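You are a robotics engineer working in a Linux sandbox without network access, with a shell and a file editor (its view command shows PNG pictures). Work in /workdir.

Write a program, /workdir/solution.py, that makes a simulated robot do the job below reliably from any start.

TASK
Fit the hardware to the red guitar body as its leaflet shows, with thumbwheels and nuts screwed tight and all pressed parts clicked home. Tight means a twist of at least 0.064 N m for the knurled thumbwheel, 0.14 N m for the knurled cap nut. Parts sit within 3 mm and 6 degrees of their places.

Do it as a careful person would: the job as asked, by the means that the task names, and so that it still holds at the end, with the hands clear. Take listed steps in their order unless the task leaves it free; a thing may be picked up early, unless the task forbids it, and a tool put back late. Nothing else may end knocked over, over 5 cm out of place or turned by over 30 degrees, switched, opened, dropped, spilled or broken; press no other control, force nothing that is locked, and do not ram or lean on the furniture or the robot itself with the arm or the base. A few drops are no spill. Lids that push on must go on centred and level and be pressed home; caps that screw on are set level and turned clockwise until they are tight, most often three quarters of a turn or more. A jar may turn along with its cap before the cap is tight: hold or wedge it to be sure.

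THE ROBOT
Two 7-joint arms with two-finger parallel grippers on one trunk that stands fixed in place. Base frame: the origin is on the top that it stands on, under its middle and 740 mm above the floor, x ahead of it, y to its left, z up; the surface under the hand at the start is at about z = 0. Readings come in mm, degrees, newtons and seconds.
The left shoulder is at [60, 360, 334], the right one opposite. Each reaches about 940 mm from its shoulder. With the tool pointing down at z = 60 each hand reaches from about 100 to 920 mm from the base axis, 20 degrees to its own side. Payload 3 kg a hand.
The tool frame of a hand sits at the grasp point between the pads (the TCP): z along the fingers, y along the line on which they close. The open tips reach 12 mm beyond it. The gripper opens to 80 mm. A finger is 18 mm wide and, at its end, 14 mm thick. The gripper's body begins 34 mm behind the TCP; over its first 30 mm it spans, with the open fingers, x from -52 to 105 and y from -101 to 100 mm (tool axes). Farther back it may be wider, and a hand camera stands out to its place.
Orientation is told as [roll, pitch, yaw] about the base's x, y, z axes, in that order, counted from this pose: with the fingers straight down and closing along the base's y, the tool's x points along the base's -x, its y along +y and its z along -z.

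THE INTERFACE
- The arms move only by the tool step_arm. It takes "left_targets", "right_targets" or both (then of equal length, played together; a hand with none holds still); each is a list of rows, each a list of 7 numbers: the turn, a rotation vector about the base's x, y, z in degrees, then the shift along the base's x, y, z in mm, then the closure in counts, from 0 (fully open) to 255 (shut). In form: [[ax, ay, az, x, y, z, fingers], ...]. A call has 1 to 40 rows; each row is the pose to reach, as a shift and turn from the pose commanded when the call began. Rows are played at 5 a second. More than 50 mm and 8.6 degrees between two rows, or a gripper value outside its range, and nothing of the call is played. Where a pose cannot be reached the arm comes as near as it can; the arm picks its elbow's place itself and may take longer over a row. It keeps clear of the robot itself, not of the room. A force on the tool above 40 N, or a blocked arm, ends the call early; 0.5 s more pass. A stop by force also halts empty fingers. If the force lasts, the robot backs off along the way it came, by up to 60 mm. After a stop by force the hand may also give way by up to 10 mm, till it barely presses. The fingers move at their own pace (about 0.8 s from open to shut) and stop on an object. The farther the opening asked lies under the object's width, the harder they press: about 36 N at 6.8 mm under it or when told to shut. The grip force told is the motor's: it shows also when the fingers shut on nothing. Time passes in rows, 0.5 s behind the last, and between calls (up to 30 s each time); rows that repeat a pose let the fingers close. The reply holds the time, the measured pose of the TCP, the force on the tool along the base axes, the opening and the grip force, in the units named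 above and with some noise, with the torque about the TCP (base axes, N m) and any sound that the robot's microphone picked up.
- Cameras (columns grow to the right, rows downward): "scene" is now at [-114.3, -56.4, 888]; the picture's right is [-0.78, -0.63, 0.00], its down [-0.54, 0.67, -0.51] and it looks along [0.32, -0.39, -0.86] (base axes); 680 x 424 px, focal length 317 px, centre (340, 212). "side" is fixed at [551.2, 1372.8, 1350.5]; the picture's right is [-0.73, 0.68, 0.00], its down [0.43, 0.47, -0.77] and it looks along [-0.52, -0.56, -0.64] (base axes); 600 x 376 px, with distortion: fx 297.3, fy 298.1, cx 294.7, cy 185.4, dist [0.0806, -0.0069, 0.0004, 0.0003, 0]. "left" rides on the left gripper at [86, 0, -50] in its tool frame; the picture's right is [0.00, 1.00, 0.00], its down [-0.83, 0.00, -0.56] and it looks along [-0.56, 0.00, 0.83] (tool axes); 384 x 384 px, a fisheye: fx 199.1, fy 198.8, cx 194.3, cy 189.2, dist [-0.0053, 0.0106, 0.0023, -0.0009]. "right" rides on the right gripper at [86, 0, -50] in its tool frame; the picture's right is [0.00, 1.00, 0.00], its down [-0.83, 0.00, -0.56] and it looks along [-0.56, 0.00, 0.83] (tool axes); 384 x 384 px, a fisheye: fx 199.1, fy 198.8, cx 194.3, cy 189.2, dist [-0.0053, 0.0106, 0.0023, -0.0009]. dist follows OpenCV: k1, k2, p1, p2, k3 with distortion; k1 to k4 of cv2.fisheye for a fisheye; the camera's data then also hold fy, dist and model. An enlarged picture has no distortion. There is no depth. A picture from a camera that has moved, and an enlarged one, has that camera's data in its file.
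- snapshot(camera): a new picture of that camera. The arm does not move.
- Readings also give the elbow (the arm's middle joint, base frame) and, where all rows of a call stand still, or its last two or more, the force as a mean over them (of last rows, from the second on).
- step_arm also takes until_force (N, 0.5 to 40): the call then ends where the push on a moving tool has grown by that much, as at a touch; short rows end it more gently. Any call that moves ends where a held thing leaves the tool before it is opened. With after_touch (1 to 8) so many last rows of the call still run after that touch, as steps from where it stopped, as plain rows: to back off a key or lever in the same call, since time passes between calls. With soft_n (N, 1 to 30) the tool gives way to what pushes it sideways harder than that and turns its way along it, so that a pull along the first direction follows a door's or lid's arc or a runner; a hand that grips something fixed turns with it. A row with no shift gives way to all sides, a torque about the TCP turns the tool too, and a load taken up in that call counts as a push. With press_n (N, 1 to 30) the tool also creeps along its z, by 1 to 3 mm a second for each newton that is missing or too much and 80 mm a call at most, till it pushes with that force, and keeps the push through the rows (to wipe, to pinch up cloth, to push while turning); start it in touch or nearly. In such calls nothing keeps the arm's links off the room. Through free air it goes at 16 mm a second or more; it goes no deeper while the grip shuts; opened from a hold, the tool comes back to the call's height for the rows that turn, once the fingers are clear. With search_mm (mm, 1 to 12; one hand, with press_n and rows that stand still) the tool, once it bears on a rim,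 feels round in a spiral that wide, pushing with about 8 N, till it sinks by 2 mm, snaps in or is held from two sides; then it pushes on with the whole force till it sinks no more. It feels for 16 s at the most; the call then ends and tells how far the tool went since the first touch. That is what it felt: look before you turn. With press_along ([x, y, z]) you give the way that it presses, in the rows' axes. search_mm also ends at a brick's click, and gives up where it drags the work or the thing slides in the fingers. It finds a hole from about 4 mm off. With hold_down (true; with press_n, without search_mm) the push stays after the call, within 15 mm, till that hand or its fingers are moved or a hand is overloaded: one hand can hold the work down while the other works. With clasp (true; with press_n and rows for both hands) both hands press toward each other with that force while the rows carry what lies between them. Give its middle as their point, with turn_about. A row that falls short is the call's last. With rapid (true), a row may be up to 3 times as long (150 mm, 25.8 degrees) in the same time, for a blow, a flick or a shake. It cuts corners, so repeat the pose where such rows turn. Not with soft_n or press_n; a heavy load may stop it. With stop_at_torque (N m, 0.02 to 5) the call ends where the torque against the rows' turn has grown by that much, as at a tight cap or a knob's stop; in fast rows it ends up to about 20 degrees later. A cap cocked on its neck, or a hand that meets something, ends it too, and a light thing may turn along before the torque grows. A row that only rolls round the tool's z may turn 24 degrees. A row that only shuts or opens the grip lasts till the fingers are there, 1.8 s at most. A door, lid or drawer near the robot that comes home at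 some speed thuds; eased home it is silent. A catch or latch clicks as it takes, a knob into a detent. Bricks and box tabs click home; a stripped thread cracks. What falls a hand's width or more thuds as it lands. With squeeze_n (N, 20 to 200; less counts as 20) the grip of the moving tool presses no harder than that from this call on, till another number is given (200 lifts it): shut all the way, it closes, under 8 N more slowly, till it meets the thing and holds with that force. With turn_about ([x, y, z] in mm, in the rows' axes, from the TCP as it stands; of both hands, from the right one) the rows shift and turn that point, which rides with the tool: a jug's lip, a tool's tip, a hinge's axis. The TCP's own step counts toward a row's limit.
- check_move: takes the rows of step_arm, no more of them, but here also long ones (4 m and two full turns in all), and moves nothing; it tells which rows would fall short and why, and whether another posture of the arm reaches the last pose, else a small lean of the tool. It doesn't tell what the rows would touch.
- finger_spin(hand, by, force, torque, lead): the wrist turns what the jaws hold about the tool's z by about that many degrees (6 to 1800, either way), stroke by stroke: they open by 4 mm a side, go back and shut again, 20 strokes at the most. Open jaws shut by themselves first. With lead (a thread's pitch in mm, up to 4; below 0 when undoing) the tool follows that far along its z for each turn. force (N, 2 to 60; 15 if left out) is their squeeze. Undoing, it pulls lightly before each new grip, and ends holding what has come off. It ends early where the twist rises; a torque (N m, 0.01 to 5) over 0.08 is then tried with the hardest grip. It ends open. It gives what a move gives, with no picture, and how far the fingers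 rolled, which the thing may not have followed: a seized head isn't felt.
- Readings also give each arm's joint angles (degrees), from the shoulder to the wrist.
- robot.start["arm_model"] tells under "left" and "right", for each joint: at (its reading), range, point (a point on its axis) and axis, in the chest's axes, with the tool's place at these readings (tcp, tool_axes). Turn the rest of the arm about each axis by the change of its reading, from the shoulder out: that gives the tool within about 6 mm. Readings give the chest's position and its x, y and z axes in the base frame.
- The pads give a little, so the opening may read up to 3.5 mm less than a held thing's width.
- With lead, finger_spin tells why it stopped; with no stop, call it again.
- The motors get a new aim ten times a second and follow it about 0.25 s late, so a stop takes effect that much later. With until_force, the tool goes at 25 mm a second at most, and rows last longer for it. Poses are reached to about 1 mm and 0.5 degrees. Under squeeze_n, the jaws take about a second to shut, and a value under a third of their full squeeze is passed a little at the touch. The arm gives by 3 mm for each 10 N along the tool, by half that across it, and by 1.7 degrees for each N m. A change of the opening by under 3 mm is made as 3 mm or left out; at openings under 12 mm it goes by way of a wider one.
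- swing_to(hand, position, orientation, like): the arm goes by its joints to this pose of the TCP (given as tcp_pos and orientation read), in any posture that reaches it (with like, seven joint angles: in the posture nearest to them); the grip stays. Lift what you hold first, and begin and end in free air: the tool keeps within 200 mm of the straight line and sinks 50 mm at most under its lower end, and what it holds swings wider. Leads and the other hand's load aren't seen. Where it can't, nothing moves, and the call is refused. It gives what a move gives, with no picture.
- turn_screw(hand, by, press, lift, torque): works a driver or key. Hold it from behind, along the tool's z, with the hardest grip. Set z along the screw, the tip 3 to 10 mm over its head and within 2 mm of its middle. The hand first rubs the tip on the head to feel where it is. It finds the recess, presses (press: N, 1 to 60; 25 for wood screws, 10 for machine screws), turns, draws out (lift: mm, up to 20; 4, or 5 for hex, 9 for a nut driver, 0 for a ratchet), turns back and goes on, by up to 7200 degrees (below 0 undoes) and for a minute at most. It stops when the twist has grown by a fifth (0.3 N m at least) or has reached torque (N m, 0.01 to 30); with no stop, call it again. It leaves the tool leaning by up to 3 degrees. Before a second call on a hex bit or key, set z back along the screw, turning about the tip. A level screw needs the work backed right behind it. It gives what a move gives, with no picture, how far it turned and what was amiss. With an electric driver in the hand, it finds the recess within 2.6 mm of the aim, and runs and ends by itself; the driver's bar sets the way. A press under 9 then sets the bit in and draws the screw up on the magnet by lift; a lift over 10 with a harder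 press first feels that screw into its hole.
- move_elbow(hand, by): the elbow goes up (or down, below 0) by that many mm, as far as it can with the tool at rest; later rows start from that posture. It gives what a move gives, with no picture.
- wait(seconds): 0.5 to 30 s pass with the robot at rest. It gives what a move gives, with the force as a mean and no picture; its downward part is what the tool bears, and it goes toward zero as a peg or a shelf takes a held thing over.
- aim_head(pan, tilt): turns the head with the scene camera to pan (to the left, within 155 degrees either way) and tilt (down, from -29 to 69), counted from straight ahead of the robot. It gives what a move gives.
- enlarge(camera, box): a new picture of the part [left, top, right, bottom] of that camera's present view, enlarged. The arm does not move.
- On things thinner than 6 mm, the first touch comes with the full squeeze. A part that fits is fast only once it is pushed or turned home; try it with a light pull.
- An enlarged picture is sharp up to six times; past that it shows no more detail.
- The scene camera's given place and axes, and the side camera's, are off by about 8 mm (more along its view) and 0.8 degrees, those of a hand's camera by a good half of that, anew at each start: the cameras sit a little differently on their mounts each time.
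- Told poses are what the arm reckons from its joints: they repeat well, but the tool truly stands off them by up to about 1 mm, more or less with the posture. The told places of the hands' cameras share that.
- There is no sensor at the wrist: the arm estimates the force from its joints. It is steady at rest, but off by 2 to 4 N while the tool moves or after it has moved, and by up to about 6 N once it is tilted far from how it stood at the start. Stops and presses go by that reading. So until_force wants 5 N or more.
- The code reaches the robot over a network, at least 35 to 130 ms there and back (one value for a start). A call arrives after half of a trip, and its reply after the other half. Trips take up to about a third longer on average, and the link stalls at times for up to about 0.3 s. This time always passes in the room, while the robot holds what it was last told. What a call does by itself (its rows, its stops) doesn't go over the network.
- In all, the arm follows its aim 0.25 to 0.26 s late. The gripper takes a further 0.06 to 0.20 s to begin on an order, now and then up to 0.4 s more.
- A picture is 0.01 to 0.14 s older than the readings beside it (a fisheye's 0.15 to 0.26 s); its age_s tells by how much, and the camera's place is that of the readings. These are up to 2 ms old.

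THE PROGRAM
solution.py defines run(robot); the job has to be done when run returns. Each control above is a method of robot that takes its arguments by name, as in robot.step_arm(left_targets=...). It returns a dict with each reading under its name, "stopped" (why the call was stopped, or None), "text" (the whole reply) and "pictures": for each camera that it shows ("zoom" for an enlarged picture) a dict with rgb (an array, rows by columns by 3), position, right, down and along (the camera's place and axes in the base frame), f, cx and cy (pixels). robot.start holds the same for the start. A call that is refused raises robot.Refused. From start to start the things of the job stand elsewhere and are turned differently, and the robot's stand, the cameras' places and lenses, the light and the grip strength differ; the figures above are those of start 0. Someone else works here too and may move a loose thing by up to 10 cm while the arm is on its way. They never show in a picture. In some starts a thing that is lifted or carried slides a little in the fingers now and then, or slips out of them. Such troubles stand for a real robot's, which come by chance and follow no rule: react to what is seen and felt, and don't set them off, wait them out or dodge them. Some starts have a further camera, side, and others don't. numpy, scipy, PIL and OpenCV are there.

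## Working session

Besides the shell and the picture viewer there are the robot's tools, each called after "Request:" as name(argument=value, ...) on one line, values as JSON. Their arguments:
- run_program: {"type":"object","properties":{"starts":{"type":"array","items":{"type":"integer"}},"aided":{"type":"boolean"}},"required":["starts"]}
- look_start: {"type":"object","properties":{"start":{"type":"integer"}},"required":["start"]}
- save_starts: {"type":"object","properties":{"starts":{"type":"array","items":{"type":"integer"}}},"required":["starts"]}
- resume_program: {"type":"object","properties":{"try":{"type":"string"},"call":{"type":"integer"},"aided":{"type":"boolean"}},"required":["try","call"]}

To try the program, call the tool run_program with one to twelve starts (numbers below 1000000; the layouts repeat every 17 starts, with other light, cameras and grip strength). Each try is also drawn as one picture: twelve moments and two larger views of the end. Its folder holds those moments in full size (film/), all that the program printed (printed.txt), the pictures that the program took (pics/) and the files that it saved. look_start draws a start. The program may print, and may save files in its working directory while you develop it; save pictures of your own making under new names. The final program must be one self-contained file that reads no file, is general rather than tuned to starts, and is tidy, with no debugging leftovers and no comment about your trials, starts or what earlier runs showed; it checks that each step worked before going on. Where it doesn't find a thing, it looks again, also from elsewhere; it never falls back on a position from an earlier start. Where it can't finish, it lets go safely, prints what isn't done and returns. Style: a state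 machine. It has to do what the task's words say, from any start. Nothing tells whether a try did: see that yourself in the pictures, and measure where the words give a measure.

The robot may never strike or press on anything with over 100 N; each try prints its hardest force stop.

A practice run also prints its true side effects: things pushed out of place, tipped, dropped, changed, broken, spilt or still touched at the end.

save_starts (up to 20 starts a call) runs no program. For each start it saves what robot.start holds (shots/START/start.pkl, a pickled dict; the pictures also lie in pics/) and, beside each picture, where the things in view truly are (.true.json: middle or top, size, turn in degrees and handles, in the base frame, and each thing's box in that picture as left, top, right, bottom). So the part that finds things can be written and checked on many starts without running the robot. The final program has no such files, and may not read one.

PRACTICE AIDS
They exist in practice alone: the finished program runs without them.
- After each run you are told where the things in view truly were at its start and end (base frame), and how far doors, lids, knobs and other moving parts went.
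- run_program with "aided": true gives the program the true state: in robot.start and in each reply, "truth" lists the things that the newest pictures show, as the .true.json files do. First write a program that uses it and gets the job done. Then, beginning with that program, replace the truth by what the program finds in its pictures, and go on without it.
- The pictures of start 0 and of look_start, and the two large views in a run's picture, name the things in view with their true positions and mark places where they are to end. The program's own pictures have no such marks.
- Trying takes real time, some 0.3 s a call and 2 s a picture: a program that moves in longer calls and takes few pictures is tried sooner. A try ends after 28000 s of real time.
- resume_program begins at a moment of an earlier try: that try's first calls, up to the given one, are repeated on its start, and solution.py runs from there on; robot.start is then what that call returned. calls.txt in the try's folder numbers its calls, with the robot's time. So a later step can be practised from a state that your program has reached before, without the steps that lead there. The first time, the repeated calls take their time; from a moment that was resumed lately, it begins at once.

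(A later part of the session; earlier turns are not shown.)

```bash
cd /workdir; cat src/50_arm.py
```

```text
# ---------------------------------------------------------------------------------- the arms

class Arm:
    """Plans and makes the moves of one arm, and takes the pictures of its camera."""

    TRAVEL_FLOOR = 88        # all that travels stays above the guitar and what is fitted to it
    STROKE = 96              # how far the wrist rolls at a time to turn a screw
    WOUND_UP = -93           # the last joint's angle at the start of such a stroke
    JOINT_COST = np.array([1, 1, 1, 1, 0.7, 0.5, 0.25])
    PARKED = {"right": (0, -45, 0, 95, 0, 90, 0), "left": (-62, -40, 0, 145, 0, 75, 0)}

    def __init__(self, robot, side, room):
        self.robot, self.side, self.room = robot, side, room
        self.kinematics = Kinematics(robot.start, side)
        self.foot = self.kinematics.shoulder[:2, 3]
        room.arm_feet.append(self.foot)
        self.lens = robot.start["pictures"][side]
        self.reply = robot.start
        self.mount = inverse(self.tool) @ told_pose(self.lens)
        self.error = np.zeros(8)
        self.usual_mat = np.zeros(4, np.float32)
        self.calibrated = False
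        self.other = None
        self.rest = self.joints      # how this arm stands while the other one works
        self.arrival = self.joints   # where its last journey ended
        self.way = UP                # how the hand gets back up from where it works
        self.closure = 0
        self.settled = True
        self.snapped = False
        self.refused = []            # postures that the robot would not take
        self.load = np.zeros((0, 3))
        self.skin = np.vstack([box_skin(low, high, 30) for low, high in hand_boxes(80)[1:8]])
        self.random = np.random.default_rng(0)

    def read(self, name):
        return self.reply[f"{self.side}_{name}"]

    @property
    def tool(self):
        roll, pitch, yaw = self.read("orientation")
        return pose(*self.read("tcp_pos"), yaw=yaw, pitch=pitch, roll=roll) @ FINGERS_DOWN

    @property
    def joints(self):
        return np.array(self.read("joint angles"), float)

    # -- planning

    def carrying(self, load=np.zeros((0, 3))):
        """This arm as it would plan with another load, or with none."""
        arm = copy.copy(self)
        arm.load = load
        return arm

    def bulk(self):
        """Centres and radii of balls that cover the arm and its hand at rest."""
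        frames = self.kinematics.frames(self.rest)
        hand = carry(frames[0, -1], np.array([(0, -60, -60), (0, 60, -60), (60, 0, -55), (0, 0, -30)]))
        return np.r_[self.kinematics.balls(frames)[0], hand], np.r_[self.kinematics.BALLS[:, 4], [62] * 4]

    def clearance(self, q, travelling=True):
        """How far the arm keeps from the room, the other arm and itself, for each row of joint angles."""
        frames = self.kinematics.frames(q)
        balls, link, radius = self.kinematics.balls(frames), *self.kinematics.BALLS[:, [0, 4]].T
        hand = carry(frames[:, -1], np.r_[self.skin, self.load])
        points = np.concatenate([balls[:, link > 1], hand], 1)
        radii = np.r_[radius[link > 1], np.zeros(hand.shape[1])]
        outer = np.r_[link[link > 1] > 5, np.ones(hand.shape[1], bool)]
        others, other_radii = self.other.bulk()
        links = radii > 0
        margins = np.where(outer, 3 + 3 * travelling, 10) * links
        free = [(self.room.distance(points) - radii - margins)[:, links | travelling].min(1),
                (points[..., 2] - radii - self.TRAVEL_FLOOR)[:, ~outer | travelling].min(1),
                ball_gap(points, radii, others[None], other_radii) - (22 if travelling else 8),
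                ball_gap(points[:, outer], radii[outer], balls[:, link < 3], radius[link < 3]),
                ball_gap(balls[:, link == 5], radius[link == 5], balls[:, link < 3], radius[link < 3]) - 20]
        return np.min(free, 0)

    def headroom(self, q):
        """How far the wrist and the hand keep from the walls and leaflets. The robot's long rolls of the wrist need room."""
        frames = self.kinematics.frames(q)
        wrist = self.room.distance(self.kinematics.balls(frames)[:, -7:]) - self.kinematics.BALLS[-7:, 4]
        return min(wrist.min(), self.room.distance(carry(frames[:, -1], np.r_[self.skin, self.load])).min())

    def from_refused(self, q):
        return np.min([np.linalg.norm((q - bad) * self.JOINT_COST, axis=-1) for bad in self.refused], 0, initial=99)

    def hover(self, tools):
        """The height of the TCP at which a journey begins or ends with the tool turned like this."""
        return self.TRAVEL_FLOOR + 16 - (tools[..., 2, :3] @ np.r_[self.skin, self.load].T).min(-1)

    def plan(self, first, *onward, rolling=False):
        """The best posture at `first` from which the tool can go on through the other poses, and its cost.

        With the upper arm upright and the elbow turned aside the arm is unsteady. Rolling the wrist to and fro makes
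        any turned elbow drift there, unless the wrist is bent over backward.
        """
        postures = self.kinematics.postures(first, 2)
        last = (first, *onward)[-1][:3, 3]
        cramped = np.linalg.norm(last[:2] - self.foot) < 215 and last[2] < 45    # no room to bend the wrist over
        q = postures = postures[(np.abs(postures[:, 4]) < (115 if cramped else 160)) & (self.from_refused(postures) > 8)]
        if not len(q):
            return None, np.inf
        free, slack = self.clearance(q), self.kinematics.room_to_limits(q)
        for T in onward:
            good = free > 3
            if not good.any():
                return None, np.inf
            postures, free, slack = postures[good], free[good], slack[good]
            q, reached = self.kinematics.follow(q[good], T)
            free = np.minimum(free, np.where(reached, self.clearance(q, travelling=False), -1))
            slack = np.minimum(slack, self.kinematics.room_to_limits(q))
        upright = np.where(rolling & (np.abs(q[:, 4]) < 110), 4, np.exp(-(q[:, 1] / 12) ** 2))
        cost = (0.3 * np.linalg.norm((postures - self.joints) * self.JOINT_COST, axis=1)
                + 0.4 * np.abs(postures[:, [0, 2, 4]]).sum(1) + 2 * np.maximum(0, 16 - free)
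                + np.interp(self.kinematics.room_to_limits(q), (2, 6, 12), (130, 30, 0)) + 4 * np.maximum(0, 9 - slack)
                + 100 * upright * np.sin(np.radians(q[:, 2])) ** 2 + 0.3 * rolling * np.abs(q[:, 6] - self.WOUND_UP))
        cost[(free <= 3) | (slack <= 2)] = np.inf
        return (postures[cost.argmin()], cost.min()) if np.isfinite(cost.min()) else (None, np.inf)

    def passable(self, a, b):
        """Whether the joints can go straight from a to b; ends that lie close to something may be left."""
        length = np.abs((b - a) * self.JOINT_COST).max()
        share = np.linspace(0, 1, 3 + int(length / 2))
        path = a + share[:, None] * (b - a)
        return all((free >= np.minimum(free[0] + share * length / 4, free[-1] + (1 - share) * length / 4).clip(max=9) - 1).all()
                   for free in (self.clearance(path), self.from_refused(path) + 0 * share))

    def route(self, goal):
        """Postures that lead to the goal, or None: a tree is grown from each end until the two meet."""
        trees = [[[self.joints]], [[goal]]]
        low, high = self.kinematics.low + 6, self.kinematics.high - 6
        meeting = [trees[0][0], trees[1][0]]
        for attempt in range(4000):
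            if meeting and self.passable(meeting[0][-1], meeting[1][-1]):
                return self.shorten(meeting[0] + meeting[1][::-1])
            share = self.random.random()
            aim = self.joints + share * (goal - self.joints) + self.random.normal(0, min(90, 12 + attempt / 3), 7)
            aim, meeting = np.clip(aim, low, high), None
            branch = self.nearest(trees[attempt % 2], aim)
            step = aim - branch[-1]
            new = branch[-1] + step * min(1, 45 / np.linalg.norm(step * self.JOINT_COST))
            if self.clearance(new)[0] > 8 and self.passable(branch[-1], new):
                trees[attempt % 2].append(branch + [new])
                meeting = [self.nearest(tree, new) for tree in trees]
        return None

    def nearest(self, tree, q):
        return tree[np.linalg.norm((np.array([branch[-1] for branch in tree]) - q) * self.JOINT_COST, axis=1).argmin()]

    def shorten(self, path):
        short = [path[0]]
        while len(path) > 1:
            far = next(k for k in range(len(path) - 1, 0, -1) if k == 1 or self.passable(path[0], path[k]))
            path = path[far:]
            short.append(path[0])
        return short

    # -- moving

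    def call(self, name, **arguments):
        try:
            self.reply = getattr(self.robot, name)(**arguments)
        except self.robot.Refused as refusal:
            raise Setback(f"{name} was refused: {refusal}")
        self.settled = name == "wait"
        self.snapped |= "snap" in self.reply["text"].partition("heard")[2]
        return self.reply["stopped"]

    def settle(self):
        if not self.settled:
            self.call("wait", seconds=0.5)

    def swing(self, q, halvings=3):
        """One stage of a journey; False if the robot will not take that posture.

        What the robot refuses is done in halves, and a last short piece in a straight line, which needs less room.
        """
        T = self.kinematics.frames(q)[0, -1]
        angles = Rotation.from_matrix((T @ FINGERS_DOWN)[:3, :3]).as_euler("xyz", degrees=True)
        start = self.joints
        try:
            stopped = self.call("swing_to", hand=self.side, position=T[:3, 3].tolist(), orientation=angles.tolist(),
                                like=q.tolist())
        except Setback:
            far = np.abs(q - self.joints).max()
            if halvings and far > 12:
                return self.swing((self.joints + q) / 2, halvings - 1) and self.swing(q, halvings - 1)
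            stopped = far < 25 and self.move(T, pace=20)
        if stopped and "blocked" in stopped:
            back = start - self.joints
            self.move(self.kinematics.frames(self.joints + back * 10 / max(10, *np.abs(back)))[0, -1], pace=10)
            self.refused.append(q)
        if stopped:
            raise Setback(f"the swing was stopped: {stopped}")
        reached, meant = self.kinematics.balls(self.kinematics.frames([self.joints, q]))
        off = np.linalg.norm(reached - meant, axis=1)[self.kinematics.BALLS[:, 0] > 2]
        if off.max() > 70 or off[-1] > 15:
            self.refused.append(q)
            return False
        return True

    def stages(self, a, b):
        """The ends of swings from a to b that stay on the checked path. They are shorter where the wrist has little room."""
        room = self.headroom(np.linspace(a, b, 9))
        far, roll = np.abs((b - a) * self.JOINT_COST).max(), abs(b[6] - a[6])
        if far <= np.clip(room, 12, 45) and roll <= np.clip(25 + 2 * room, 40, 180):
            return [b]
        split = np.linspace(a, b, max(3, 2 + int(max(far / 45, roll / 180))))
        return [q for first, last in zip(split, split[1:]) for q in self.stages(first, last)]

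    def journey(self, goal):
        """Swings to a posture through free air; False if it cannot."""
        for _ in range(6):
            path = self.from_refused(goal) > 4 and self.route(goal)
            if not path:
                break
            if all(self.swing(q) for a, b in zip(path, path[1:]) for q in self.stages(a, b)):
                self.arrival, self.way = goal, UP
                self.settle()
                return True
        return False

    def travel(self, goal):
        if not self.journey(goal):
            raise Setback(f"the {self.side} arm cannot swing there")

    def go(self, T):
        """Travels to a tool pose; False if the arm cannot."""
        posture, _ = self.plan(T)
        return posture is not None and self.journey(posture)

    def park(self):
        self.rest = np.array(self.PARKED[self.side], float)
        self.travel(self.rest)

    def rows(self, target, pace, start=None):
        start = self.tool if start is None else start
        step = np.r_[turn_between(start, target), target[:3, 3] - start[:3, 3]]
        count = int(np.ceil(max(np.linalg.norm(step[3:]) / pace, np.linalg.norm(step[:3]) / 7, 1)))
        return [[*(step * k / count).tolist(), self.closure] for k in range(1, count + 1)]

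    def play(self, rows, **options):
        return self.call("step_arm", **{f"{self.side}_targets": rows}, **options)

    def move(self, target, pace=30, **options):
        """Moves the tool in a straight line at `pace` mm a row; returns why it stopped, if it did."""
        while True:
            rows = self.rows(target, pace)
            stopped = self.play(rows[:40], **options)
            if stopped or len(rows) <= 40:
                return stopped

    def glide(self, target, pace=30):
        """A straight move that has to get there untouched."""
        stopped = self.move(target, pace)
        if stopped or np.linalg.norm(self.tool[:3, 3] - target[:3, 3]) > 12:
            raise Setback(f"the move fell short: {stopped or 'out of reach'}")

    def ease(self, target, pace=30, within=0.25):
        """Moves the tool to a pose and takes up what the motors fall short by."""
        for _ in range(4):
            self.settle()
            if (np.linalg.norm(self.tool[:3, 3] - target[:3, 3]) < 4 * within
                    and max(apart(self.tool, target), np.linalg.norm(turn_between(self.tool, target))) < within):
                break
            self.glide(target, pace)

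    def rise(self, by=np.inf):
        """Draws the hand back up; if the arm cannot do that in a straight line, to where its last journey ended."""
        height = min(self.hover(self.tool), self.tool[2, 3] + by)
        if self.tool[2, 3] < height - 1:
            stopped = self.move(pose(*(height - self.tool[2, 3]) * self.way) @ self.tool, pace=15)
            if "force" in (stopped or "") or (self.tool[2, 3] < height - 12 and not self.swing(self.arrival)):
                raise Setback(f"the hand does not get up: {stopped or 'out of reach'}")

    def press(self, force, rows=8, **options):
        return self.play([[0, 0, 0, 0, 0, 0, self.closure]] * rows, press_n=force, **options)

    def drag(self, target, pace):
        """Moves the tool sideways while it bears lightly on what is under it."""
        self.play(self.rows(self.tool, pace) * 2 + self.rows(target, pace), press_n=5, press_along=[0, 0, -1])

    def relax(self):
        """Takes back the push that is left after a touch, a press or a search."""
        self.settle()
        force = np.array(self.read("ft_force"))
        give = (0.22, 0.22, 0.3 * (force[2] > 0)) * (force - 2 * np.sign(force)) * (np.abs(force) > 6)
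        if give.any():
            self.move(pose(*give) @ self.tool, pace=3)

    def set_gap(self, gap):
        self.closure = int(np.clip(round(255 * (1 - gap / 80)), 0, 255))
        self.play([[0, 0, 0, 0, 0, 0, self.closure]])

    # -- looking

    def look(self, point, half):
        """A picture that reaches about `half` mm round a point."""
        self.settle()
        local = carry(inverse(self.tool @ self.mount @ twist(self.error[:6])), np.array(point, float))
        corners = (local[:2] + half * np.linalg.norm(local) / local[2] * np.array([(-1, -1), (-1, 1), (1, -1), (1, 1)]))
        off_axis = np.linalg.norm(corners, axis=1, keepdims=True)
        pixels = self.lens["f"] * unit(corners) * np.arctan2(off_axis, local[2]) + (self.lens["cx"], self.lens["cy"])
        size = self.lens["rgb"].shape[0]
        side = int(np.clip(np.ptp(pixels, axis=0).mean(), size / 6, size))
        left, top = np.clip(np.round(pixels.mean(0) - side / 2), 0, size - side).astype(int).tolist()
        reply = self.robot.enlarge(camera=self.side, box=[left, top, left + side, top + side])
        return View(reply["pictures"]["zoom"], self.mount, self.error, self.read("finger_gap"), self.usual_mat)

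    def in_sight(self, q, point):
        """Whether the camera sees a point past the room and both arms."""
        frames = self.kinematics.frames(q)
        eye = (frames[0, -1] @ self.mount)[:3, 3]
        ray = (eye + np.linspace(0.1, 0.9, 17)[:, None] * (point - eye))[None]
        own = self.kinematics.BALLS[:, 0] < 5
        others, radii = self.other.bulk()
        return min(self.room.distance(ray).min() + 10, ball_gap(ray, np.zeros(17), others[None], radii)[0],
                   ball_gap(ray, np.zeros(17), self.kinematics.balls(frames)[:, own], self.kinematics.BALLS[own, 4])[0]) > 0

    def face(self, point, distance, yaws=range(-135, 181, 45), pitch=24, toward=UP):
        """Takes the camera to where it looks at a point, as nearly from the side `toward` as it can; False if it cannot."""
        point, best, chosen = np.array(point, float), np.inf, None
        rays = [toward] + [pose(yaw=bearing, pitch=slant)[:3, 2] for slant in (15, 30, 45) for bearing in range(0, 360, 45)]
        for off, ray in sorted(zip(np.degrees(np.arccos(np.minimum(np.dot(rays, toward), 1))), rays), key=lambda ray: ray[0]):
            for yaw in yaws:
                if 4 * off >= best:
                    break
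                aim = twist((0, 0, 0, *np.degrees(np.arccos(ray[2])) * unit(np.cross(UP, ray))))
                camera = aim @ pose(yaw=yaw, pitch=pitch) @ FINGERS_DOWN @ self.mount
                camera[:3, 3] = point + distance * ray
                q, cost = self.plan(camera @ inverse(self.mount))
                cost += 4 * off
                if cost < best and self.in_sight(q, point):
                    best, chosen = cost, q
        return chosen is not None and self.journey(chosen)


def ball_gap(points, radii, centres, centre_radii):
    """The least gap between two sets of balls, for each row."""
    square = dot(points, points)[:, :, None] + dot(centres, centres)[:, None] - 2 * points @ np.swapaxes(centres, 1, 2)
    return (np.sqrt(np.maximum(square, 0)) - radii[:, None] - centre_radii).min((1, 2))
```

```bash
cd /workdir; sed -n 1,400p src/70_job.py
```

```text
# ---------------------------------------------------------------------------------- the job

State = Enum("State", "START FIND_GUITAR SURVEY SIGHT SEEK INSPECT CHOOSE PLAN LOCATE NUDGE PICK RAKE SET_DOWN CARRY INSERT "
                      "SNAP RELEASE SCREW PRESS CHECK REVIEW VERIFY RECOVER FINISH DONE")


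class Job:
    """The state machine. Each state is the method of its name and returns the next state.

    The right arm fits each part from a square grasp. A part that lies too awkwardly for that is a chore:
    either arm first moves it into the open. Where the fingers do not get round it, it is raked out with the
    end of a long part, or nudged out with the fingertips.
    """

    PATIENCE = 40        # strikes that one seat may cost
    COMFORTABLE = 350    # the highest cost of a grasp with which a part is fitted

    def __init__(self, robot):
        self.room, self.seats = Room(), leaflet()
        self.arms = self.right, self.left = Arm(robot, "right", self.room), Arm(robot, "left", self.room)
        self.right.other, self.left.other = self.left, self.right
        self.arm = self.right
        self.random = np.random.default_rng(0)
        self.chores = []             # the last one is done first
        self.overviews = []
        self.search = None           # for a lost part: the overviews that are still to be taken again, and the leads
        self.strikes = self.surveys = 0
        self.part = self.grasp = None
        self.stuck = None            # the part that is to be raked out with this one
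        self.held = None             # the part's pose in the tool frame, while it is in the hand
        self.righted = False         # whether it lay tipped when it was taken
        self.misfit = False          # whether something has gone wrong since
        self.first_sight = None      # that pose as the hand's camera saw it after the grip, and how sure that was
        self.place = None            # the seat's pose as the part is turned to go in, in the guitar's frame
        self.guitar = None           # the guitar's pose as it was last seen from close above the seat
        self.astray = np.eye(4)      # how the part lies beside that seat, if it has missed its pins
        self.inserted = False        # whether the part has been let go in its seat
        self.fast = False            # whether it has been felt to be home or tight
        self.reworks = 0             # how often it has been pressed or screwed since
        self.verified = False        # whether the bridge has been gone back to at the end

    @property
    def seat(self):
        """The first seat of the leaflet that is still empty."""
        return next((seat for seat in self.seats if not seat.done), None)

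    @property
    def wanted(self):
        return Counter(seat.kind for seat in self.seats if not seat.done)

    def run(self):
        state = State.START
        while state is not State.DONE:
            try:
                following = getattr(self, state.name.lower())()
            except Exception as setback:    # a Setback, or a fit that fails on a picture that shows too little
                print(f"{state.name}{f' ({self.part.kind.name})' if self.part else ''}: {setback}")
                self.strikes += 1
                following = State.DONE if state is State.FINISH else State.RECOVER
            state = State.FINISH if self.strikes > self.PATIENCE and following is not State.DONE else following

    # -- finding things

    def start(self):
        """Takes the left hand up and out of the way."""
        T = self.left.tool
        T[0, 3], T[2, 3] = min(T[0, 3], 400), 420
        self.left.move(T)
        self.left.park()
        self.right.rest = np.array(Arm.PARKED["right"], float)
        return State.FIND_GUITAR

    def find_guitar(self):
        for x, y, z in ((400, -300, 380), (380, -80, 420), (340, -420, 450), (400, 150, 420)):
            if self.arm.go(pose(x, y, z, pitch=24) @ FINGERS_DOWN):
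                view = self.arm.look((x - 20, y, GUITAR_TOP), 450)
                rough = spot_guitar(view)
                if rough is not None:
                    self.room.guitar, _, _ = fit_guitar([view], GUITAR_CAVITIES, rough, self.arm.error)
                    self.calibrate(self.arm, [view])
                    return State.SURVEY
        raise Setback("the guitar is not in sight")

    def survey(self):
        """Looks over the whole bench for the parts that are still to be fitted, each time from other places."""
        room, self.part, self.search = self.room, None, None
        self.take_up(self.right)
        self.arm.set_gap(80)
        shift = ((0, 0, 0), (-60, 80, 0), (45, 130, 0))[self.surveys % 3]
        overviews = [Overview(self.arm, point, 140) for point in self.viewpoints() + shift if self.arm.face(point, 380)]
        views = [copy.copy(overview.view) for overview in overviews]
        self.arm.usual_mat = np.mean([view.mat for view in views], (0, 1, 2))
        centre, half = carry(room.guitar, np.array([-35.0, 110, 0])), (400, 565)
        sightings = find_parts(views, room, centre, half, self.wanted)
        fitted = [part for part in room.parts if part.fitted]
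        known = [replace(part, score=0) for part in room.loose]
        room.parts = fitted + sift(sightings + known, self.wanted, fitted)
        missing = self.wanted - Counter(part.kind.upright for part in room.loose)
        for kind in missing if self.surveys else ():
            self.part = self.part or self.find_lost(kind, views, centre, half, {0, kind.rest, GUITAR_TOP}, 0.1)
        room.clutter = find_clutter(views, room, centre, half)
        self.chores = [part for kind in reversed(self.wanted) for part in room.loose
                       if part.kind.upright is kind and self.will_be_awkward(part)]
        for overview in overviews:
            overview.parts = [replace(part) for part in room.parts]
        self.overviews = self.overviews or overviews + [
            Overview(self.arm, point, 165) for point in carry(room.guitar, np.array([(0.0, 100, 0), (0, -75, 0)]))
            if self.arm.face(point, 380)]
        self.surveys += 1
        if self.part:
            room.parts.append(self.part)
        return State.INSPECT if self.part else State.CHOOSE

    def sight(self):
        """Looks at the part from close above."""
        place = self.part.pose[:3, 3]
        self.arm.set_gap(80)
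        if self.arm.face(place, 240):
            view = self.arm.look(place, self.part.kind.radius + 50)
            if self.find_again(self.part, [view], 45, [place[2]]):
                self.part.sighted = True
                return State.CHOOSE
        return State.SEEK

    def seek(self):
        """Takes the overviews again, from the place where the part was outward, till something new in them may be the part."""
        part = self.part
        self.take_up(self.right)
        self.arm.set_gap(80)
        self.search = self.search or (sorted(self.overviews, key=lambda overview: apart(pose(*overview.point), part.pose)
                                             - 60 * overview.over_guitar), [replace(part, score=min(part.score, 0.5))])
        untaken, leads = self.search

        def promise(lead):
            return lead.score * 0.6 ** sum(apart(lead.pose, place) < 8 for place, _ in self.room.tried[-6:-1])

        while True:
            leads[:] = [lead for lead in leads if all(apart(lead.pose, decoy.pose) > 8 for decoy in self.room.decoys)]
            best = max(leads, key=promise, default=None)
            if best and promise(best) > max(0.12, 0.58 - 0.06 * (len(self.overviews) - len(untaken))):
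                part.kind, part.pose = best.kind, best.pose
                return State.INSPECT
            if not untaken:
                break
            overview = untaken.pop(0)
            if self.arm.journey(overview.posture):
                leads += overview.leads(self.arm.look(overview.point, overview.half), part)
        self.room.parts.remove(part)
        self.strikes += 3
        return State.SURVEY

    def inspect(self):
        """Looks at the part from close above and from three sides, to tell for sure that it is there and how it lies."""
        part, views = self.part, []
        self.take_up(self.right)
        self.arm.set_gap(80)
        middle = carry(part.pose, part.kind.height / 2 * UP)
        for toward in (UP, *((part.pose @ pose(yaw=yaw, pitch=35))[:3, 2] for yaw in (90, 0, -90))):
            if self.arm.face(middle, 230, toward=unit(toward * (1, 1, 0) + abs(toward[2]) * UP)):
                views.append(self.arm.look(middle, part.kind.upright.radius + 45))
        found = study(views, self.room, part, self.random) if views else part
        if merit(found, [other for other in self.room.parts if other is not part]) < 0.04 - 0.008 * self.strikes:
            self.room.decoys.append(replace(part))
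            self.strikes += 1
            return State.SEEK
        part.kind, part.pose, part.score, part.sighted = found.kind, found.pose, found.score, True
        if self.lies_in_seat():
            self.chores = [chore for chore in self.chores if chore is not part]
            self.guitar, self.inserted, self.reworks = self.room.guitar, True, 0
            self.fast = self.arm.snapped = False
            return State.SCREW if self.seat.torque else State.PRESS
        if part.kind is not part.kind.upright:
            print(f"The {part.kind.name} lies tipped by {lean(part.kind.lie):.0f} degrees.")
        if part not in self.chores and (part.kind is not part.kind.upright or part.pose[2, 3] > part.kind.rest + 1):
            self.chores.append(part)
        return State.CHOOSE

    # -- choosing what to do

    def choose(self):
        """Takes on the next chore, or else the part for the next seat that is easiest to get."""
        self.chores = [part for part in self.chores if part.tries <= 10]
        self.part, self.stuck = self.chores[-1] if self.chores else None, None
        self.search, self.room.decoys = None, []
        if self.part:
            return State.PLAN if self.part.sighted else State.SIGHT
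        if not self.seat:
            return State.FINISH
        options = [(Approach(self.arms, self.room, part, self.random).to_fit(), part)
                   for part in self.room.loose if part.kind.upright is self.seat.kind]
        if not options:
            print(f"The {self.seat.kind.name} has not been found.")
            self.part = Part(self.seat.kind, self.room.guitar)
            self.room.parts.append(self.part)
            self.strikes += 5
            return State.SEEK
        self.grasp, self.part = min(options, key=lambda option: (option[0].cost, option[1].tries))
        if self.grasp.cost < self.COMFORTABLE + 20 * self.strikes:
            return State.LOCATE
        self.part.tries = min(self.part.tries, 5)
        self.chores.append(self.part)
        self.strikes += 3
        return State.CHOOSE

    def plan(self):
        """Finds a way to move an awkward part. The longer that fails, the farther round it its neighbours have to go first."""
        part = self.part
        part.tries += 1
        approach = Approach(self.arms, self.room, part, self.random)
        self.grasp = approach.to_topple()
        if self.grasp.cost < 400:
            return State.LOCATE
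        self.grasp = min(self.grasp, approach.to_move(), key=lambda grasp: grasp.cost - 300 * (grasp.push is None))
        if self.grasp.cost < (450 if part.kind is part.kind.upright or part.tries > 4 else 650):
            return State.LOCATE
        gaps = {other: other.kind.body.distance(carry(inverse(other.pose) @ part.pose, part.kind.skin(4))).min()
                for other in self.room.loose if other.tries < (1 if other in self.chores else 8) and not other.on_its_stand}
        if min(gaps.values(), default=np.inf) < min(25 + 12 * part.tries, 80):
            self.put_first(min(gaps, key=gaps.get))
            return State.CHOOSE
        rakes = [other for other in self.room.loose if other.kind in RAKES and other not in self.chores and other.tries < 6]
        nudge = approach.to_nudge(self.grasp)
        if rakes:
            grasp, rake = min(((Approach(self.arms, self.room, rake, self.random).to_wield(), rake) for rake in rakes),
                              key=lambda option: option[0].cost + 200 * (option[1].kind is BRIDGE))
            if approach.to_rake(rake.kind, inverse((grasp if grasp.grip else end_grasps(rake.kind)[0]).tool)).cost < nudge.cost:
                self.grasp, self.part, self.stuck = grasp, rake, part
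                self.put_first(rake)
                part.tries -= grasp.cost > self.COMFORTABLE
                return State.CHOOSE if grasp.cost > self.COMFORTABLE else State.LOCATE
        self.grasp = nudge
        part.tries += np.isinf(nudge.cost)
        return State.CHOOSE if np.isinf(nudge.cost) else State.LOCATE

    def locate(self):
        """Goes above the part and finds exactly where it lies."""
        arm, part = self.grasp.arm, self.part
        self.room.tried.append((part.pose, part.pose @ self.grasp.tool))
        self.take_up(arm)
        arm.travel(self.grasp.posture)
        arm.set_gap(self.grasp.gap)
        arm.way = way_out(self.room, part.pose @ self.grasp.tool)
        views = self.look_closer([])
        arm.glide(backed(self.room, part.pose @ self.grasp.tool, 35))
        self.look_closer(views)
        part.sighted = False
        return State.PICK if self.grasp.push is None else State.NUDGE

    # -- moving parts

    def nudge(self):
        """Pushes or drags the part out of its corner with the fingertips, or rolls it over."""
        self.stroke(self.part, self.grasp, 3 * self.grasp.drag)
        kind = self.part.kind
        return State.INSPECT if kind is not kind.upright or (self.grasp.drag and not kind.symmetry) else State.SIGHT

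    def pick(self):
        arm, part, grasp = self.arm, self.part, self.grasp
        short = self.reach_down(part.pose @ grasp.tool)
        if short > 2 and not (self.chores and bite(grasp.grip, inverse(part.pose @ grasp.grip.frame) @ arm.tool) > 2.5):
            raise Setback("the hand did not get down to it")
        arm.set_gap(0)
        if not self.is_holding():
            raise Setback(f"the fingers shut to {arm.read('finger_gap')} mm")
        self.held, self.misfit = gripped(part, grasp.grip, arm.tool), False
        aside = Approach(self.arms, self.room, part, self.random).elbow_room(arm.tool, grasp.grip.width)
        self.righted = part.kind is not part.kind.upright
        if self.righted:
            self.turn_up()
        self.first_sight = self.see_held(self.held)
        if aside.any():
            arm.move(pose(*aside) @ arm.tool, pace=3, until_force=12)
        arm.load = carry(self.held, part.kind.skin(8))
        arm.rise()
        if not self.is_holding():
            raise Setback("it has slipped out of the fingers")
        return State.RAKE if self.stuck else State.SET_DOWN if self.chores else State.CARRY

    def rake(self):
        """Pushes the stuck part toward the open with the far end of the held one, till the fingers can get at it."""
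        arm, part = self.arm, self.stuck
        for number in range(9):
            place = part.pose[:3, 3]
            if not (arm.face(place, 250, pitch=0) and self.follow_slide()
                    and self.find_again(part, [arm.look(place, part.kind.radius + 50)], 45, [place[2]])):
                break
            approach = Approach(self.arms, self.room, part, self.random)
            if approach.is_within_grasp():
                break
            stroke = approach.to_rake(self.part.kind, self.held)
            if stroke.cost > (900 if number else 1e4):
                break
            self.room.tried.append((part.pose, part.pose @ stroke.tool))
            arm.travel(stroke.posture)
            self.stroke(part, stroke, 1.5)
        if not number:
            self.room.tried += [(part.pose, arm.tool)] * 3
        part.sighted = False
        return State.SET_DOWN

    def set_down(self):
        """Puts the part in a roomy place, from where it can be taken squarely."""
        arm, part, grip = self.arm, self.part, self.part.kind.upright.grips[0]
        gap = np.clip(self.grasp.grip.width + (20 if self.righted else 7), 14, 80)
        uses = [[make_grasp(grip, turn, 0, max(grip.tips, 1)) for turn in (0, 180)]]
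        if part.kind in RAKES and len(self.chores) > 1:
            uses.append(end_grasps(part.kind)[2:4])
        for self.held, uses in ((self.held, uses), (self.held, uses[:1]), (inverse(self.grasp.tool), uses[:1])):
            posture, spot = choose_spot(arm, self.right.carrying(), self.room, part, self.held, gap, uses, self.random)
            if spot is not None:
                break
        else:
            posture, spot = self.grasp.posture, part.pose
        arm.travel(posture)
        self.follow_slide()
        tool = spot @ inverse(self.held)
        arm.glide(raised(tool, 35))
        if not arm.move(raised(tool, 6), pace=5, until_force=8):
            arm.move(raised(tool, -1.5), pace=1.5, until_force=8)
        if arm.tool[2, 3] > tool[2, 3] + 5 and not self.misfit:
            self.room.clutter.append(carry(spot, at_height(part.kind.rim[0], 30)))
            raise Setback("something lies where it was to go")
        self.let_go(gap)
        part.pose = spot
        self.chores = [chore for chore in self.chores if chore is not part]
        arm.rise()
        return State.INSPECT if self.righted or self.misfit else State.CHOOSE

    def carry(self):
        """Brings the part above its seat, turned so that the hand has the most room there."""
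        arm, seat = self.arm, self.seat
        places = seat.pose @ offsets(yaw=seat.kind.turns(15))
        tools = self.room.guitar @ raised(places, seat.catch) @ inverse(self.held)
        posture, best = self.best_at_seat(tools, self.grasp.grip.width + 4)
        if posture is None or lean(tools[0] @ FINGERS_DOWN) > 8:
            self.chores.append(self.part)
            self.strikes += 3
            raise Setback("it cannot be fitted as it lies in the fingers")
        arm.travel(posture)
        self.place = places[best]
        self.guitar = self.room.guitar
        return State.INSERT

    # -- fitting parts

    def insert(self):
        """Lines the part up by eye and lowers it till it rests."""
        arm, seat = self.arm, self.seat
        arm.ease(raised(self.seated_tool(), seat.entry + 12), within=0.6)
        if not self.follow_slide():
            raise Setback("it has shifted in the fingers")
        self.see_guitar()
        seated = self.seated_tool()
        arm.ease(raised(seated, seat.entry + 3), pace=10)
        arm.snapped = False
        tips = FINGERTIP + (0, self.grasp.grip.width / 2, 0)
        lowest = GUITAR_TOP + 0.7 - carry(seated, np.r_[tips, tips * (1, -1, 1)])[:, 2].min()
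        arm.move(raised(seated, max(-3, lowest)), pace=1.5, until_force=9)
        highest = max(seat.catch, lowest) + min(2.5, (seat.entry - seat.catch) / 2)
        for options in ({}, {"search_mm": 4}):
            if self.height() > highest and self.is_holding() and not arm.snapped:
                arm.press(8, rows=5, **options)
        if not arm.snapped and (self.height() > highest or not self.is_holding()):
            raise Setback(f"it sticks {self.height():.1f} mm above its seat")
        return State.SNAP if seat.press and seat.kind is not RING and lowest < 0 else State.RELEASE

    def snap(self):
        """Pushes the held part home."""
        for force in (12, 20, 27):
            if not self.arm.snapped:
                self.arm.press(force)
        return State.RELEASE

    def release(self):
        seat = self.seat
        self.let_go(max(12.5, self.grasp.grip.width + (8 if seat.torque else 4)))
        self.part.pose, self.inserted, self.reworks = self.room.guitar @ self.place, True, 0
        self.fast = self.arm.snapped if seat.press else not seat.torque
        return State.CHECK if self.fast else State.SCREW if seat.torque else State.PRESS

    def screw(self):
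        """Spins the wheel or nut down its thread till it is tight. One that has bound too high is first undone a turn."""
        arm, seat, grip = self.arm, self.seat, self.seat.kind.grips[0]
        axis = pose(*(self.guitar @ seat.pose)[:3, 3] + (grip.tips + 13.5) * UP)
        self.reworks += 1
        if arm.tool[2, 3] > axis[2, 3] + 20:
            arm.set_gap(grip.width + 8)
            self.come_above(axis, 30, 10)
        for way in [-1] * 4 * self.fast + [1] * 36:
            wind_up = np.clip(arm.joints[6] - Arm.WOUND_UP - Arm.STROKE * (way < 0), -170, 170)
            arm.ease(axis @ pose(yaw=heading(arm.tool @ FINGERS_DOWN) + wind_up) @ FINGERS_DOWN, pace=8, within=0.7)
            stopped = arm.call("finger_spin", hand=arm.side, by=way * Arm.STROKE, force=30, lead=0.8 * way,
                               torque=seat.torque * (1 if way > 0 else 2))
            if arm.read("finger_gap") < grip.width + 6:
                arm.set_gap(grip.width + 8)
            self.fast = way > 0 and "twist" in (stopped or "")
            if self.fast:
                break
```

```bash
cd /workdir; sed -n 400,740p src/70_job.py
```

```text
                break
        return State.CHECK

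    def press(self):
        """Feels for the part from above with the fingertips, draws it onto its pins if need be, and presses it home."""
        arm, seat = self.arm, self.seat
        x, y, yaw, gap = seat.press or (0, 0, 0, 0)
        self.reworks += 1
        arm.rise()
        arm.set_gap(gap)
        seated, astray, self.astray = self.guitar @ self.place, self.astray, np.eye(4)
        tool = self.come_above(seated @ astray @ pose(x, y, seat.kind.height, yaw=yaw), 180 if gap else 30, 9,
                               (25, -25) if self.reworks == 2 and seat.press else (0, 12, -12))
        home = seated @ inverse(astray) @ inverse(seated) @ tool
        touched = arm.move(raised(tool, home[2, 3] - tool[2, 3] - 4), pace=1.5, until_force=9)
        if touched and astray[2, 3]:
            arm.drag(raised(home, arm.tool[2, 3] - home[2, 3]), 0.7)
            if arm.tool[2, 3] > home[2, 3] + (seat.entry + seat.catch) / 2:
                arm.press(8, rows=5, search_mm=4, press_along=[0, 0, -1])
        for force in (14, 22, 30) if seat.press and touched else ():
            if not arm.snapped:
                arm.press(force, press_along=[0, 0, -1])
        arm.relax()
        low_enough = bool(touched) and arm.tool[2, 3] < home[2, 3] + 2
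        self.fast = arm.snapped or (low_enough and (not seat.press or self.reworks > 1))
        return State.CHECK

    def check(self):
        """Looks whether the part sits in its place. Where eye and touch disagree, it is worked on again."""
        arm, seat, part, kind = self.arm, self.seat, self.part, self.seat.kind
        arm.rise(35)
        arm.set_gap(70)
        self.see_guitar()
        seated = self.guitar @ self.place
        view = arm.look(carry(seated, kind.height / 2 * UP), kind.radius + 14)
        shape = Assembly([(kind.shape, self.place)], [])
        T = best_pose([view], shape, self.guitar @ offsets(z=np.arange(-4, 8.1, 0.5)))
        T = fit_shape([view], shape, T, seated, (0.3, 0.3, 3, 1, 1, bool(kind.symmetry)))
        high, sure = (inverse(seated) @ T @ self.place)[2, 3], agreement(view, shape, T)
        astray = best_pose([view], kind.shape, raised(seated, seat.catch / 2) @ surroundings(bool(kind.symmetry)))
        arm.rise()
        if apart(astray, seated) > 4 and agreement(view, kind.shape, astray) > sure + 0.15:
            print(f"The {kind.name} lies beside its place.")
            part.pose, self.inserted = astray, False
            self.put_first(part)
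            self.strikes += 1
            return State.INSPECT
        looks_home = sure > 0.4 and high < (0.7 * seat.catch if seat.torque else 3.5)
        if self.fast and (looks_home or self.reworks > 1):
            print(f"Step {seat.step}: the {kind.name} is fitted ({high:+.1f} mm, {sure:.2f}).")
            seat.done = part.fitted = True
            self.inserted, self.strikes = False, 0
            return State.REVIEW if self.seat else State.FINISH if self.verified else State.VERIFY
        print(f"The {kind.name} is not home yet ({high:+.1f} mm, {sure:.2f}).")
        self.strikes += 1
        if self.reworks < 3:
            return State.SCREW if seat.torque else State.PRESS
        self.inserted = False
        self.put_first(part)
        return State.CHOOSE

    def review(self):
        """Renews the overviews of the guitar that show the part that has just been fitted."""
        place, self.part = self.part.pose, None
        for number, overview in enumerate(self.overviews):
            if overview.over_guitar and apart(pose(*overview.point), place) < 150 and self.arm.journey(overview.posture):
                self.overviews[number] = Overview(self.arm, overview.point, overview.half)
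        return State.CHOOSE

    def verify(self):
        """Goes back to the bridge, which nothing fastens, to make sure that it still sits on its wheels."""
        seat = next(seat for seat in self.seats if seat.kind is BRIDGE)
        self.part = next(part for part in self.room.parts if part.kind is BRIDGE)
        self.guitar, self.place, self.reworks = self.room.guitar, seat.pose, 0
        seat.done = self.part.fitted = self.arm.snapped = False
        self.inserted = self.verified = True
        return State.PRESS

    # -- getting out of trouble

    def recover(self):
        """Gets the hand clear after a setback, and goes on from what it then holds."""
        arm, part = self.arm, self.part
        if not self.right.calibrated:
            return State.START
        if self.held is not None and self.is_holding():
            self.misfit = True
            arm.rise()
            return State.CARRY if self.strikes % 3 and not self.chores else State.SET_DOWN
        if self.held is not None and apart(arm.tool, part.pose) > part.kind.radius + 30:
            part.pose, part.score = pose(*arm.tool[:2, 3]), 0
        self.let_go(max(self.grasp.gap if self.grasp else 0, arm.read("finger_gap")))
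        arm.rise()
        if self.inserted:
            self.come_above(self.guitar @ self.place @ pose(z=part.kind.height), 30, 35)
            return State.CHECK
        if not self.surveys or self.strikes % 6 == 0:
            return State.SURVEY
        return State.SEEK if part else State.CHOOSE

    def finish(self):
        """Sets down what the hand still holds, takes the hand away and tells how things stand."""
        arm = self.arm
        undone = [seat.kind.name for seat in self.seats if not seat.done]
        print("Not done: " + ", ".join(undone) if undone else "All the hardware is fitted.")
        if self.held is not None:
            arm.move(raised(arm.tool, 10 - arm.tool[2, 3]), pace=3, until_force=8)
            self.let_go(self.grasp.gap)
        arm.rise()
        arm.park()
        return State.DONE

    # -- what the states share

    def put_first(self, part):
        """Makes moving the part the next chore."""
        self.chores = [chore for chore in self.chores if chore is not part] + [part]

    def take_up(self, arm):
        """Goes on with this arm, with the other one out of its way."""
        if arm is not self.arm:
            self.arm.park()
            self.arm = arm
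        if not arm.calibrated:
            self.calibrate(arm, [])

    def calibrate(self, arm, views):
        """Finds the error of a hand's camera on the guitar; the first arm also fixes the guitar's pose."""
        guitar, known = self.room.guitar, arm.other.calibrated
        for x, y, z, yaw, pitch in ((0, 0, 220, 0, 10), (0, 30, 140, -80, 0), (0, -60, 140, 80, 0), (0, 0, 200, 150, 10),
                                    (0, 0, 200, -150, 10), (0, 60, 110, 0, 0), (-20, -60, 110, 0, 0)):
            if arm.go(guitar @ pose(x, y, z, yaw=yaw, pitch=pitch) @ FINGERS_DOWN):
                views.append(arm.look(carry(guitar, np.array([-10.0, y, 0])), 0.8 * z))
        for yaw, distance in ((0, 200), (90, 300), (180, 220), (-90, 260), (45, 180), (-45, 340), (135, 240)):
            if len(views) < 7 and arm.face(carry(guitar, np.array([-30.0, 70, 0])), distance, [yaw]):
                views.append(arm.look(carry(guitar, np.array([-20.0, 40, 0])), 150))
        filled = [seat.pose[:3, 3] for seat in self.seats if seat.done]
        cavities = [cavity for cavity in GUITAR_CAVITIES if all(cavity.distance(point) > 0 for point in filled)]
        if len(views) < 2 or not cavities:
            raise Setback(f"the {arm.side} camera does not see enough of the guitar")
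        guitar, error, share = fit_guitar(views, cavities, guitar, arm.error, known)
        if share < 0.5:
            raise Setback(f"the {arm.side} camera does not make out the guitar's cavities")
        self.room.guitar, arm.error, arm.calibrated = guitar, error, True

    def viewpoints(self):
        """Points of the bench round the guitar, row by row in a zigzag."""
        columns = (290, 150, -10, -175, -330)
        points = np.array([(x, y, -GUITAR_TOP) for row, y in enumerate((-370, -220, -60, 100, 265, 440))
                           for x in columns[::1 if row % 2 else -1] if abs(x) > 100 or abs(y) > 150])
        points = carry(self.room.guitar, points)
        from_feet = np.linalg.norm(points[:, None, :2] - self.room.arm_feet, axis=2).min(1)
        return points[(self.room.distance(points + 100 * UP) > -15) & (from_feet > 100)]

    def find_again(self, part, views, half, floors):
        """Renews a part's pose from views of the square round it; False if they do not show it."""
        kind = part.kind.upright
        sightings = find_parts(views, self.room, part.pose[:2, 3], half, {part.kind: self.wanted[kind]}, floors)
        for sighting in sift(sightings, {kind: 1}, [other for other in self.room.parts if other is not part]):
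            part.pose = sighting.pose
            return True
        return False

    def find_lost(self, kind, views, centre, half, floors, leniency):
        """The best sighting of a part of a kind, in any of its forms, that is none of the known parts; or None."""
        known = [other for other in self.room.parts if other is not self.part] + self.room.decoys
        sightings = find_parts(views, self.room, centre, half, dict.fromkeys(kind.forms, 1), floors, max(leniency, 0))
        best = max(sightings, key=lambda sighting: merit(sighting, known), default=None)
        return best if best and merit(best, known) > -leniency else None

    def lies_in_seat(self):
        """Whether the part lies in the seat that is next, or on its pins' tips; if so, that becomes its place."""
        seat, part = self.seat, self.part
        if not seat or part.kind.upright is not seat.kind or lean(part.kind.lie) > 12 or self.strikes % 5 == 4:
            return False
        for place in seat.pose @ offsets(yaw=seat.kind.turns(360)):
            off = inverse(self.room.guitar @ place) @ part.pose @ part.kind.lie
            shift, turn, high = np.hypot(*off[:2, 3]), heading(off) * bool(seat.kind.symmetry), off[2, 3]
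            within = shift < 2 and abs(turn) < 3 and high < seat.catch + 2 and lean(part.kind.lie) < 8
            if within or (seat.kind in (PICKGUARD, RING) and shift < 10 and abs(turn) < 12 and high < seat.entry + 4):
                self.place, part.kind, part.pose = place, seat.kind, self.room.guitar @ place
                self.astray = np.eye(4) if within else pose(*off[:2, 3], max(high, 1), yaw=turn)
                return True
        return False

    def turn_up(self):
        """Counts the tipped part in the hand as being in the form in which it is to be set down: as upright as it can be."""
        part, former = self.part, self.part.kind
        _, pitch = righting(former, self.grasp.grip, self.held)
        if pitch is not None:
            tool = pose(pitch=pitch) @ FINGERS_DOWN
            part.kind, level = form_of(former.upright, tool @ self.held @ former.lie)
            change = inverse(tool @ self.held) @ level
            part.pose, self.held, self.grasp.tool = part.pose @ change, self.held @ change, inverse(change) @ self.grasp.tool

    def look_closer(self, views):
        """Refines the part's pose with one more view, unless the part is hidden; returns the views that count."""
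        part, kind = self.part, self.part.kind
        view = self.arm.look(carry(part.pose, kind.body.top * UP), kind.radius + 16)
        view = view if part.pose[2, 3] > OFF_THE_BENCH else view.without(self.room.guitar_outline)
        if view.shows(carry(part.pose, kind.probes)).mean() < 0.6:
            return views
        T = part.pose if views else best_pose([view], kind.shape, part.pose @ surroundings(bool(kind.symmetry)))
        T = fit_shape(views + [view], kind.shape, T, T, (2, 2, 0.7 * len(views), 0, 0, 3 * bool(kind.symmetry)))
        if agreement(view, kind.shape, T) > max(0.4, least_score(kind) - 0.12) - 0.1 * len(views):
            part.pose = raised(T, part.pose[2, 3] - T[2, 3])
            return views + [view]
        if not part.sighted or (views and agreement(view, kind.shape, T) < 0.12):
            raise Setback("it is not where it was")
        return views

    def will_be_awkward(self, part):
        """Whether a part stands on another one, or will have no square grasp when its turn comes."""
        earlier = list(itertools.takewhile(lambda seat: seat.kind is not part.kind, self.seats))
        then = copy.copy(self.room)
        then.parts = ([Part(seat.kind, then.guitar @ seat.pose) for seat in earlier]
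                      + [other for other in then.loose if all(other.kind is not seat.kind for seat in earlier)])
        return (part.pose[2, 3] > part.kind.rest + 1 or part.kind is not part.kind.upright
                or Approach(self.arms, then, part, self.random).to_fit().cost > self.COMFORTABLE)

    def reach_down(self, tool):
        """Lowers the hand to a pose; returns by how much it falls short."""
        arm = self.arm
        arm.ease(backed(self.room, tool, 30), within=0.35)
        arm.move(tool, pace=10, until_force=10)
        arm.settle()
        return np.linalg.norm(arm.tool[:3, 3] - tool[:3, 3])

    def stroke(self, part, nudge, above):
        """Makes a nudge, beginning a little above its pose."""
        arm, way = self.arm, pose(*part.pose[:3, :3] @ nudge.push)
        arm.way = way_out(self.room, part.pose @ nudge.tool)
        if self.reach_down(raised(part.pose @ nudge.tool, above)) > 2:
            raise Setback("the hand did not get down to it")
        start = arm.tool
        if nudge.drag:
            arm.move(raised(start, -5), pace=1.5, until_force=7)
            arm.drag(way @ arm.tool, 3)
        else:
            arm.move(way @ start, pace=5, until_force=12)
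            arm.move(pose(*-2 * unit(way[:3, 3])) @ arm.tool)
        part.pose = pose(*(arm.tool - start)[:2, 3]) @ part.pose
        arm.way = way_out(self.room, arm.tool)
        arm.rise()

    def come_above(self, spot, step, height, pitches=(0,)):
        """Takes the fingertips to a height above a spot; returns the tool's pose with them at the spot.

        The hand is turned by the best multiple of `step`, and leans by the best of the `pitches`.
        """
        self.arm.rise()
        tools = np.array([spot @ pose(yaw=yaw, pitch=pitch) @ pose(x=-9 * np.sign(pitch), z=12) @ FINGERS_DOWN
                          for pitch in pitches for yaw in range(0, 360, step)])
        posture, best = self.best_at_seat(tools, self.arm.read("finger_gap"))
        if posture is None:
            raise Setback("the arm does not reach its seat")
        self.arm.travel(posture)
        self.arm.ease(raised(tools[best], height))
        return tools[best]

    def best_at_seat(self, tools, gap):
        """Which of a stack of tool poses has the most room and suits the arm: the posture above it, and its index."""
        costs = crowding(Relief(self.room, tools[0, :3, 3], self.part).clearance(raised(tools, 1), gap))
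        options = [(cost + 3 * lean(tool @ FINGERS_DOWN), pose(2.5 * self.room.trespass(tool)) @ tool, k)
                   for k, (cost, tool) in enumerate(zip(costs, tools))]
        return cheapest(self.arm, options, rolling=self.seat.torque > 0)[1:]

    def is_holding(self):
        width = self.grasp.grip.width
        return max(0.15, width - 5.5) < self.arm.read("finger_gap") < width + 2.5

    def see_held(self, held, least=-np.inf):
        """The part's pose in the hand as the camera sees it, and how sure that is. Below `least` it looks farther."""
        kind = self.part.kind
        view = self.arm.look(carry(self.arm.tool @ held, kind.height / 2 * UP), kind.radius + 6)
        pads = pose(*carry(view.tool, 6 * UP), yaw=heading(view.tool @ pose(yaw=90)) - 90)
        shifts = dict(x=np.arange(-3, 3.1), z=np.arange(-7, 1.1))
        for slides in (offsets(x=[0]), offsets(**shifts), offsets(**shifts, pitch=range(-75, 76, 3))):
            T = best_pose([view], kind.shape, pads @ slides @ inverse(pads) @ view.tool @ held)
            T = fit_shape([view], kind.shape, T, pads, (0.5, 0.3, 1.5, 0.5, 4, bool(kind.symmetry)), (2, 1.2, 0.7, 0.4))
            if agreement(view, kind.shape, T) > least:
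                break
        return inverse(view.tool) @ T, agreement(view, kind.shape, T)

    def follow_slide(self):
        """Takes account of how the part has slid in the fingers; False if the camera cannot tell."""
        if not self.is_holding():
            raise Setback("it has slipped out of the fingers")
        former, former_sure = self.first_sight
        sight, sure = self.see_held(former, max(0.25, 0.7 * former_sure))
        if sure < max(0.25, 0.5 * former_sure):
            return False
        slide = sight @ inverse(former)
        if np.linalg.norm(sight[:3, 3] - former[:3, 3]) > 0.8 or lean(slide) > 1.5:
            self.held, self.first_sight = slide @ self.held, (sight, sure)
        if lean(slide) > 8:
            raise Setback(f"it has turned by {lean(slide):.0f} degrees in the fingers")
        return True

    def see_guitar(self):
        """Finds the guitar anew round the seat, as this posture's camera sees it."""
        guitar = self.room.guitar
        view = self.arm.look((guitar @ self.place)[:3, 3], 75)
        fitted = [(part.kind.shape, inverse(guitar) @ part.pose) for part in self.room.parts
                  if part.fitted or (part is self.part and self.inserted)]
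        in_hand = [] if self.held is None else [(self.part.kind.shape, inverse(guitar) @ view.tool @ self.held)]
        scene = Assembly([(Shape(GUITAR_FIXTURES.blocks[:-4], GUITAR_CAVITIES), np.eye(4)), *fitted], in_hand)
        self.guitar = fit_shape([view], scene, guitar, guitar @ self.place, (1, 1, 0.7, 0.1, 0.1, 0.2))

    def seated_tool(self):
        """The tool's pose with the part seated. Too close to the arm's foot, it leans away by a degree for each mm."""
        seated = self.guitar @ self.place
        tool, pivot = seated @ inverse(self.held), pose(*(seated @ pose(*(self.seat.press or (0, 0))[:2]))[:3, 3])
        return pivot @ pose(pitch=self.room.trespass(tool)) @ inverse(pivot) @ tool

    def height(self):
        """How high the held part is above its seat."""
        return self.arm.tool[2, 3] - self.seated_tool()[2, 3]

    def let_go(self, gap):
        self.arm.relax()
        self.arm.set_gap(gap)
        self.held, self.arm.load = None, np.zeros((0, 3))


def gripped(part, grip, tool):
    """A part's pose in the tool frame once the fingers have centred it and turned it along their pads."""
    held = inverse(tool) @ part.pose
    _, across, _, middle = (held @ grip.frame)[:3].T
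    if not part.kind.symmetry:
        return pose(y=-middle[1]) @ held
    skew = np.cross(across, (0, np.sign(across[1]), 0))
    turn = np.degrees(np.arcsin(np.linalg.norm(skew))) * unit(skew)
    return twist((0, 0, 0, *turn)) @ pose(y=-middle @ across / across[1]) @ held


def run(robot):
    Job(robot).run()
```

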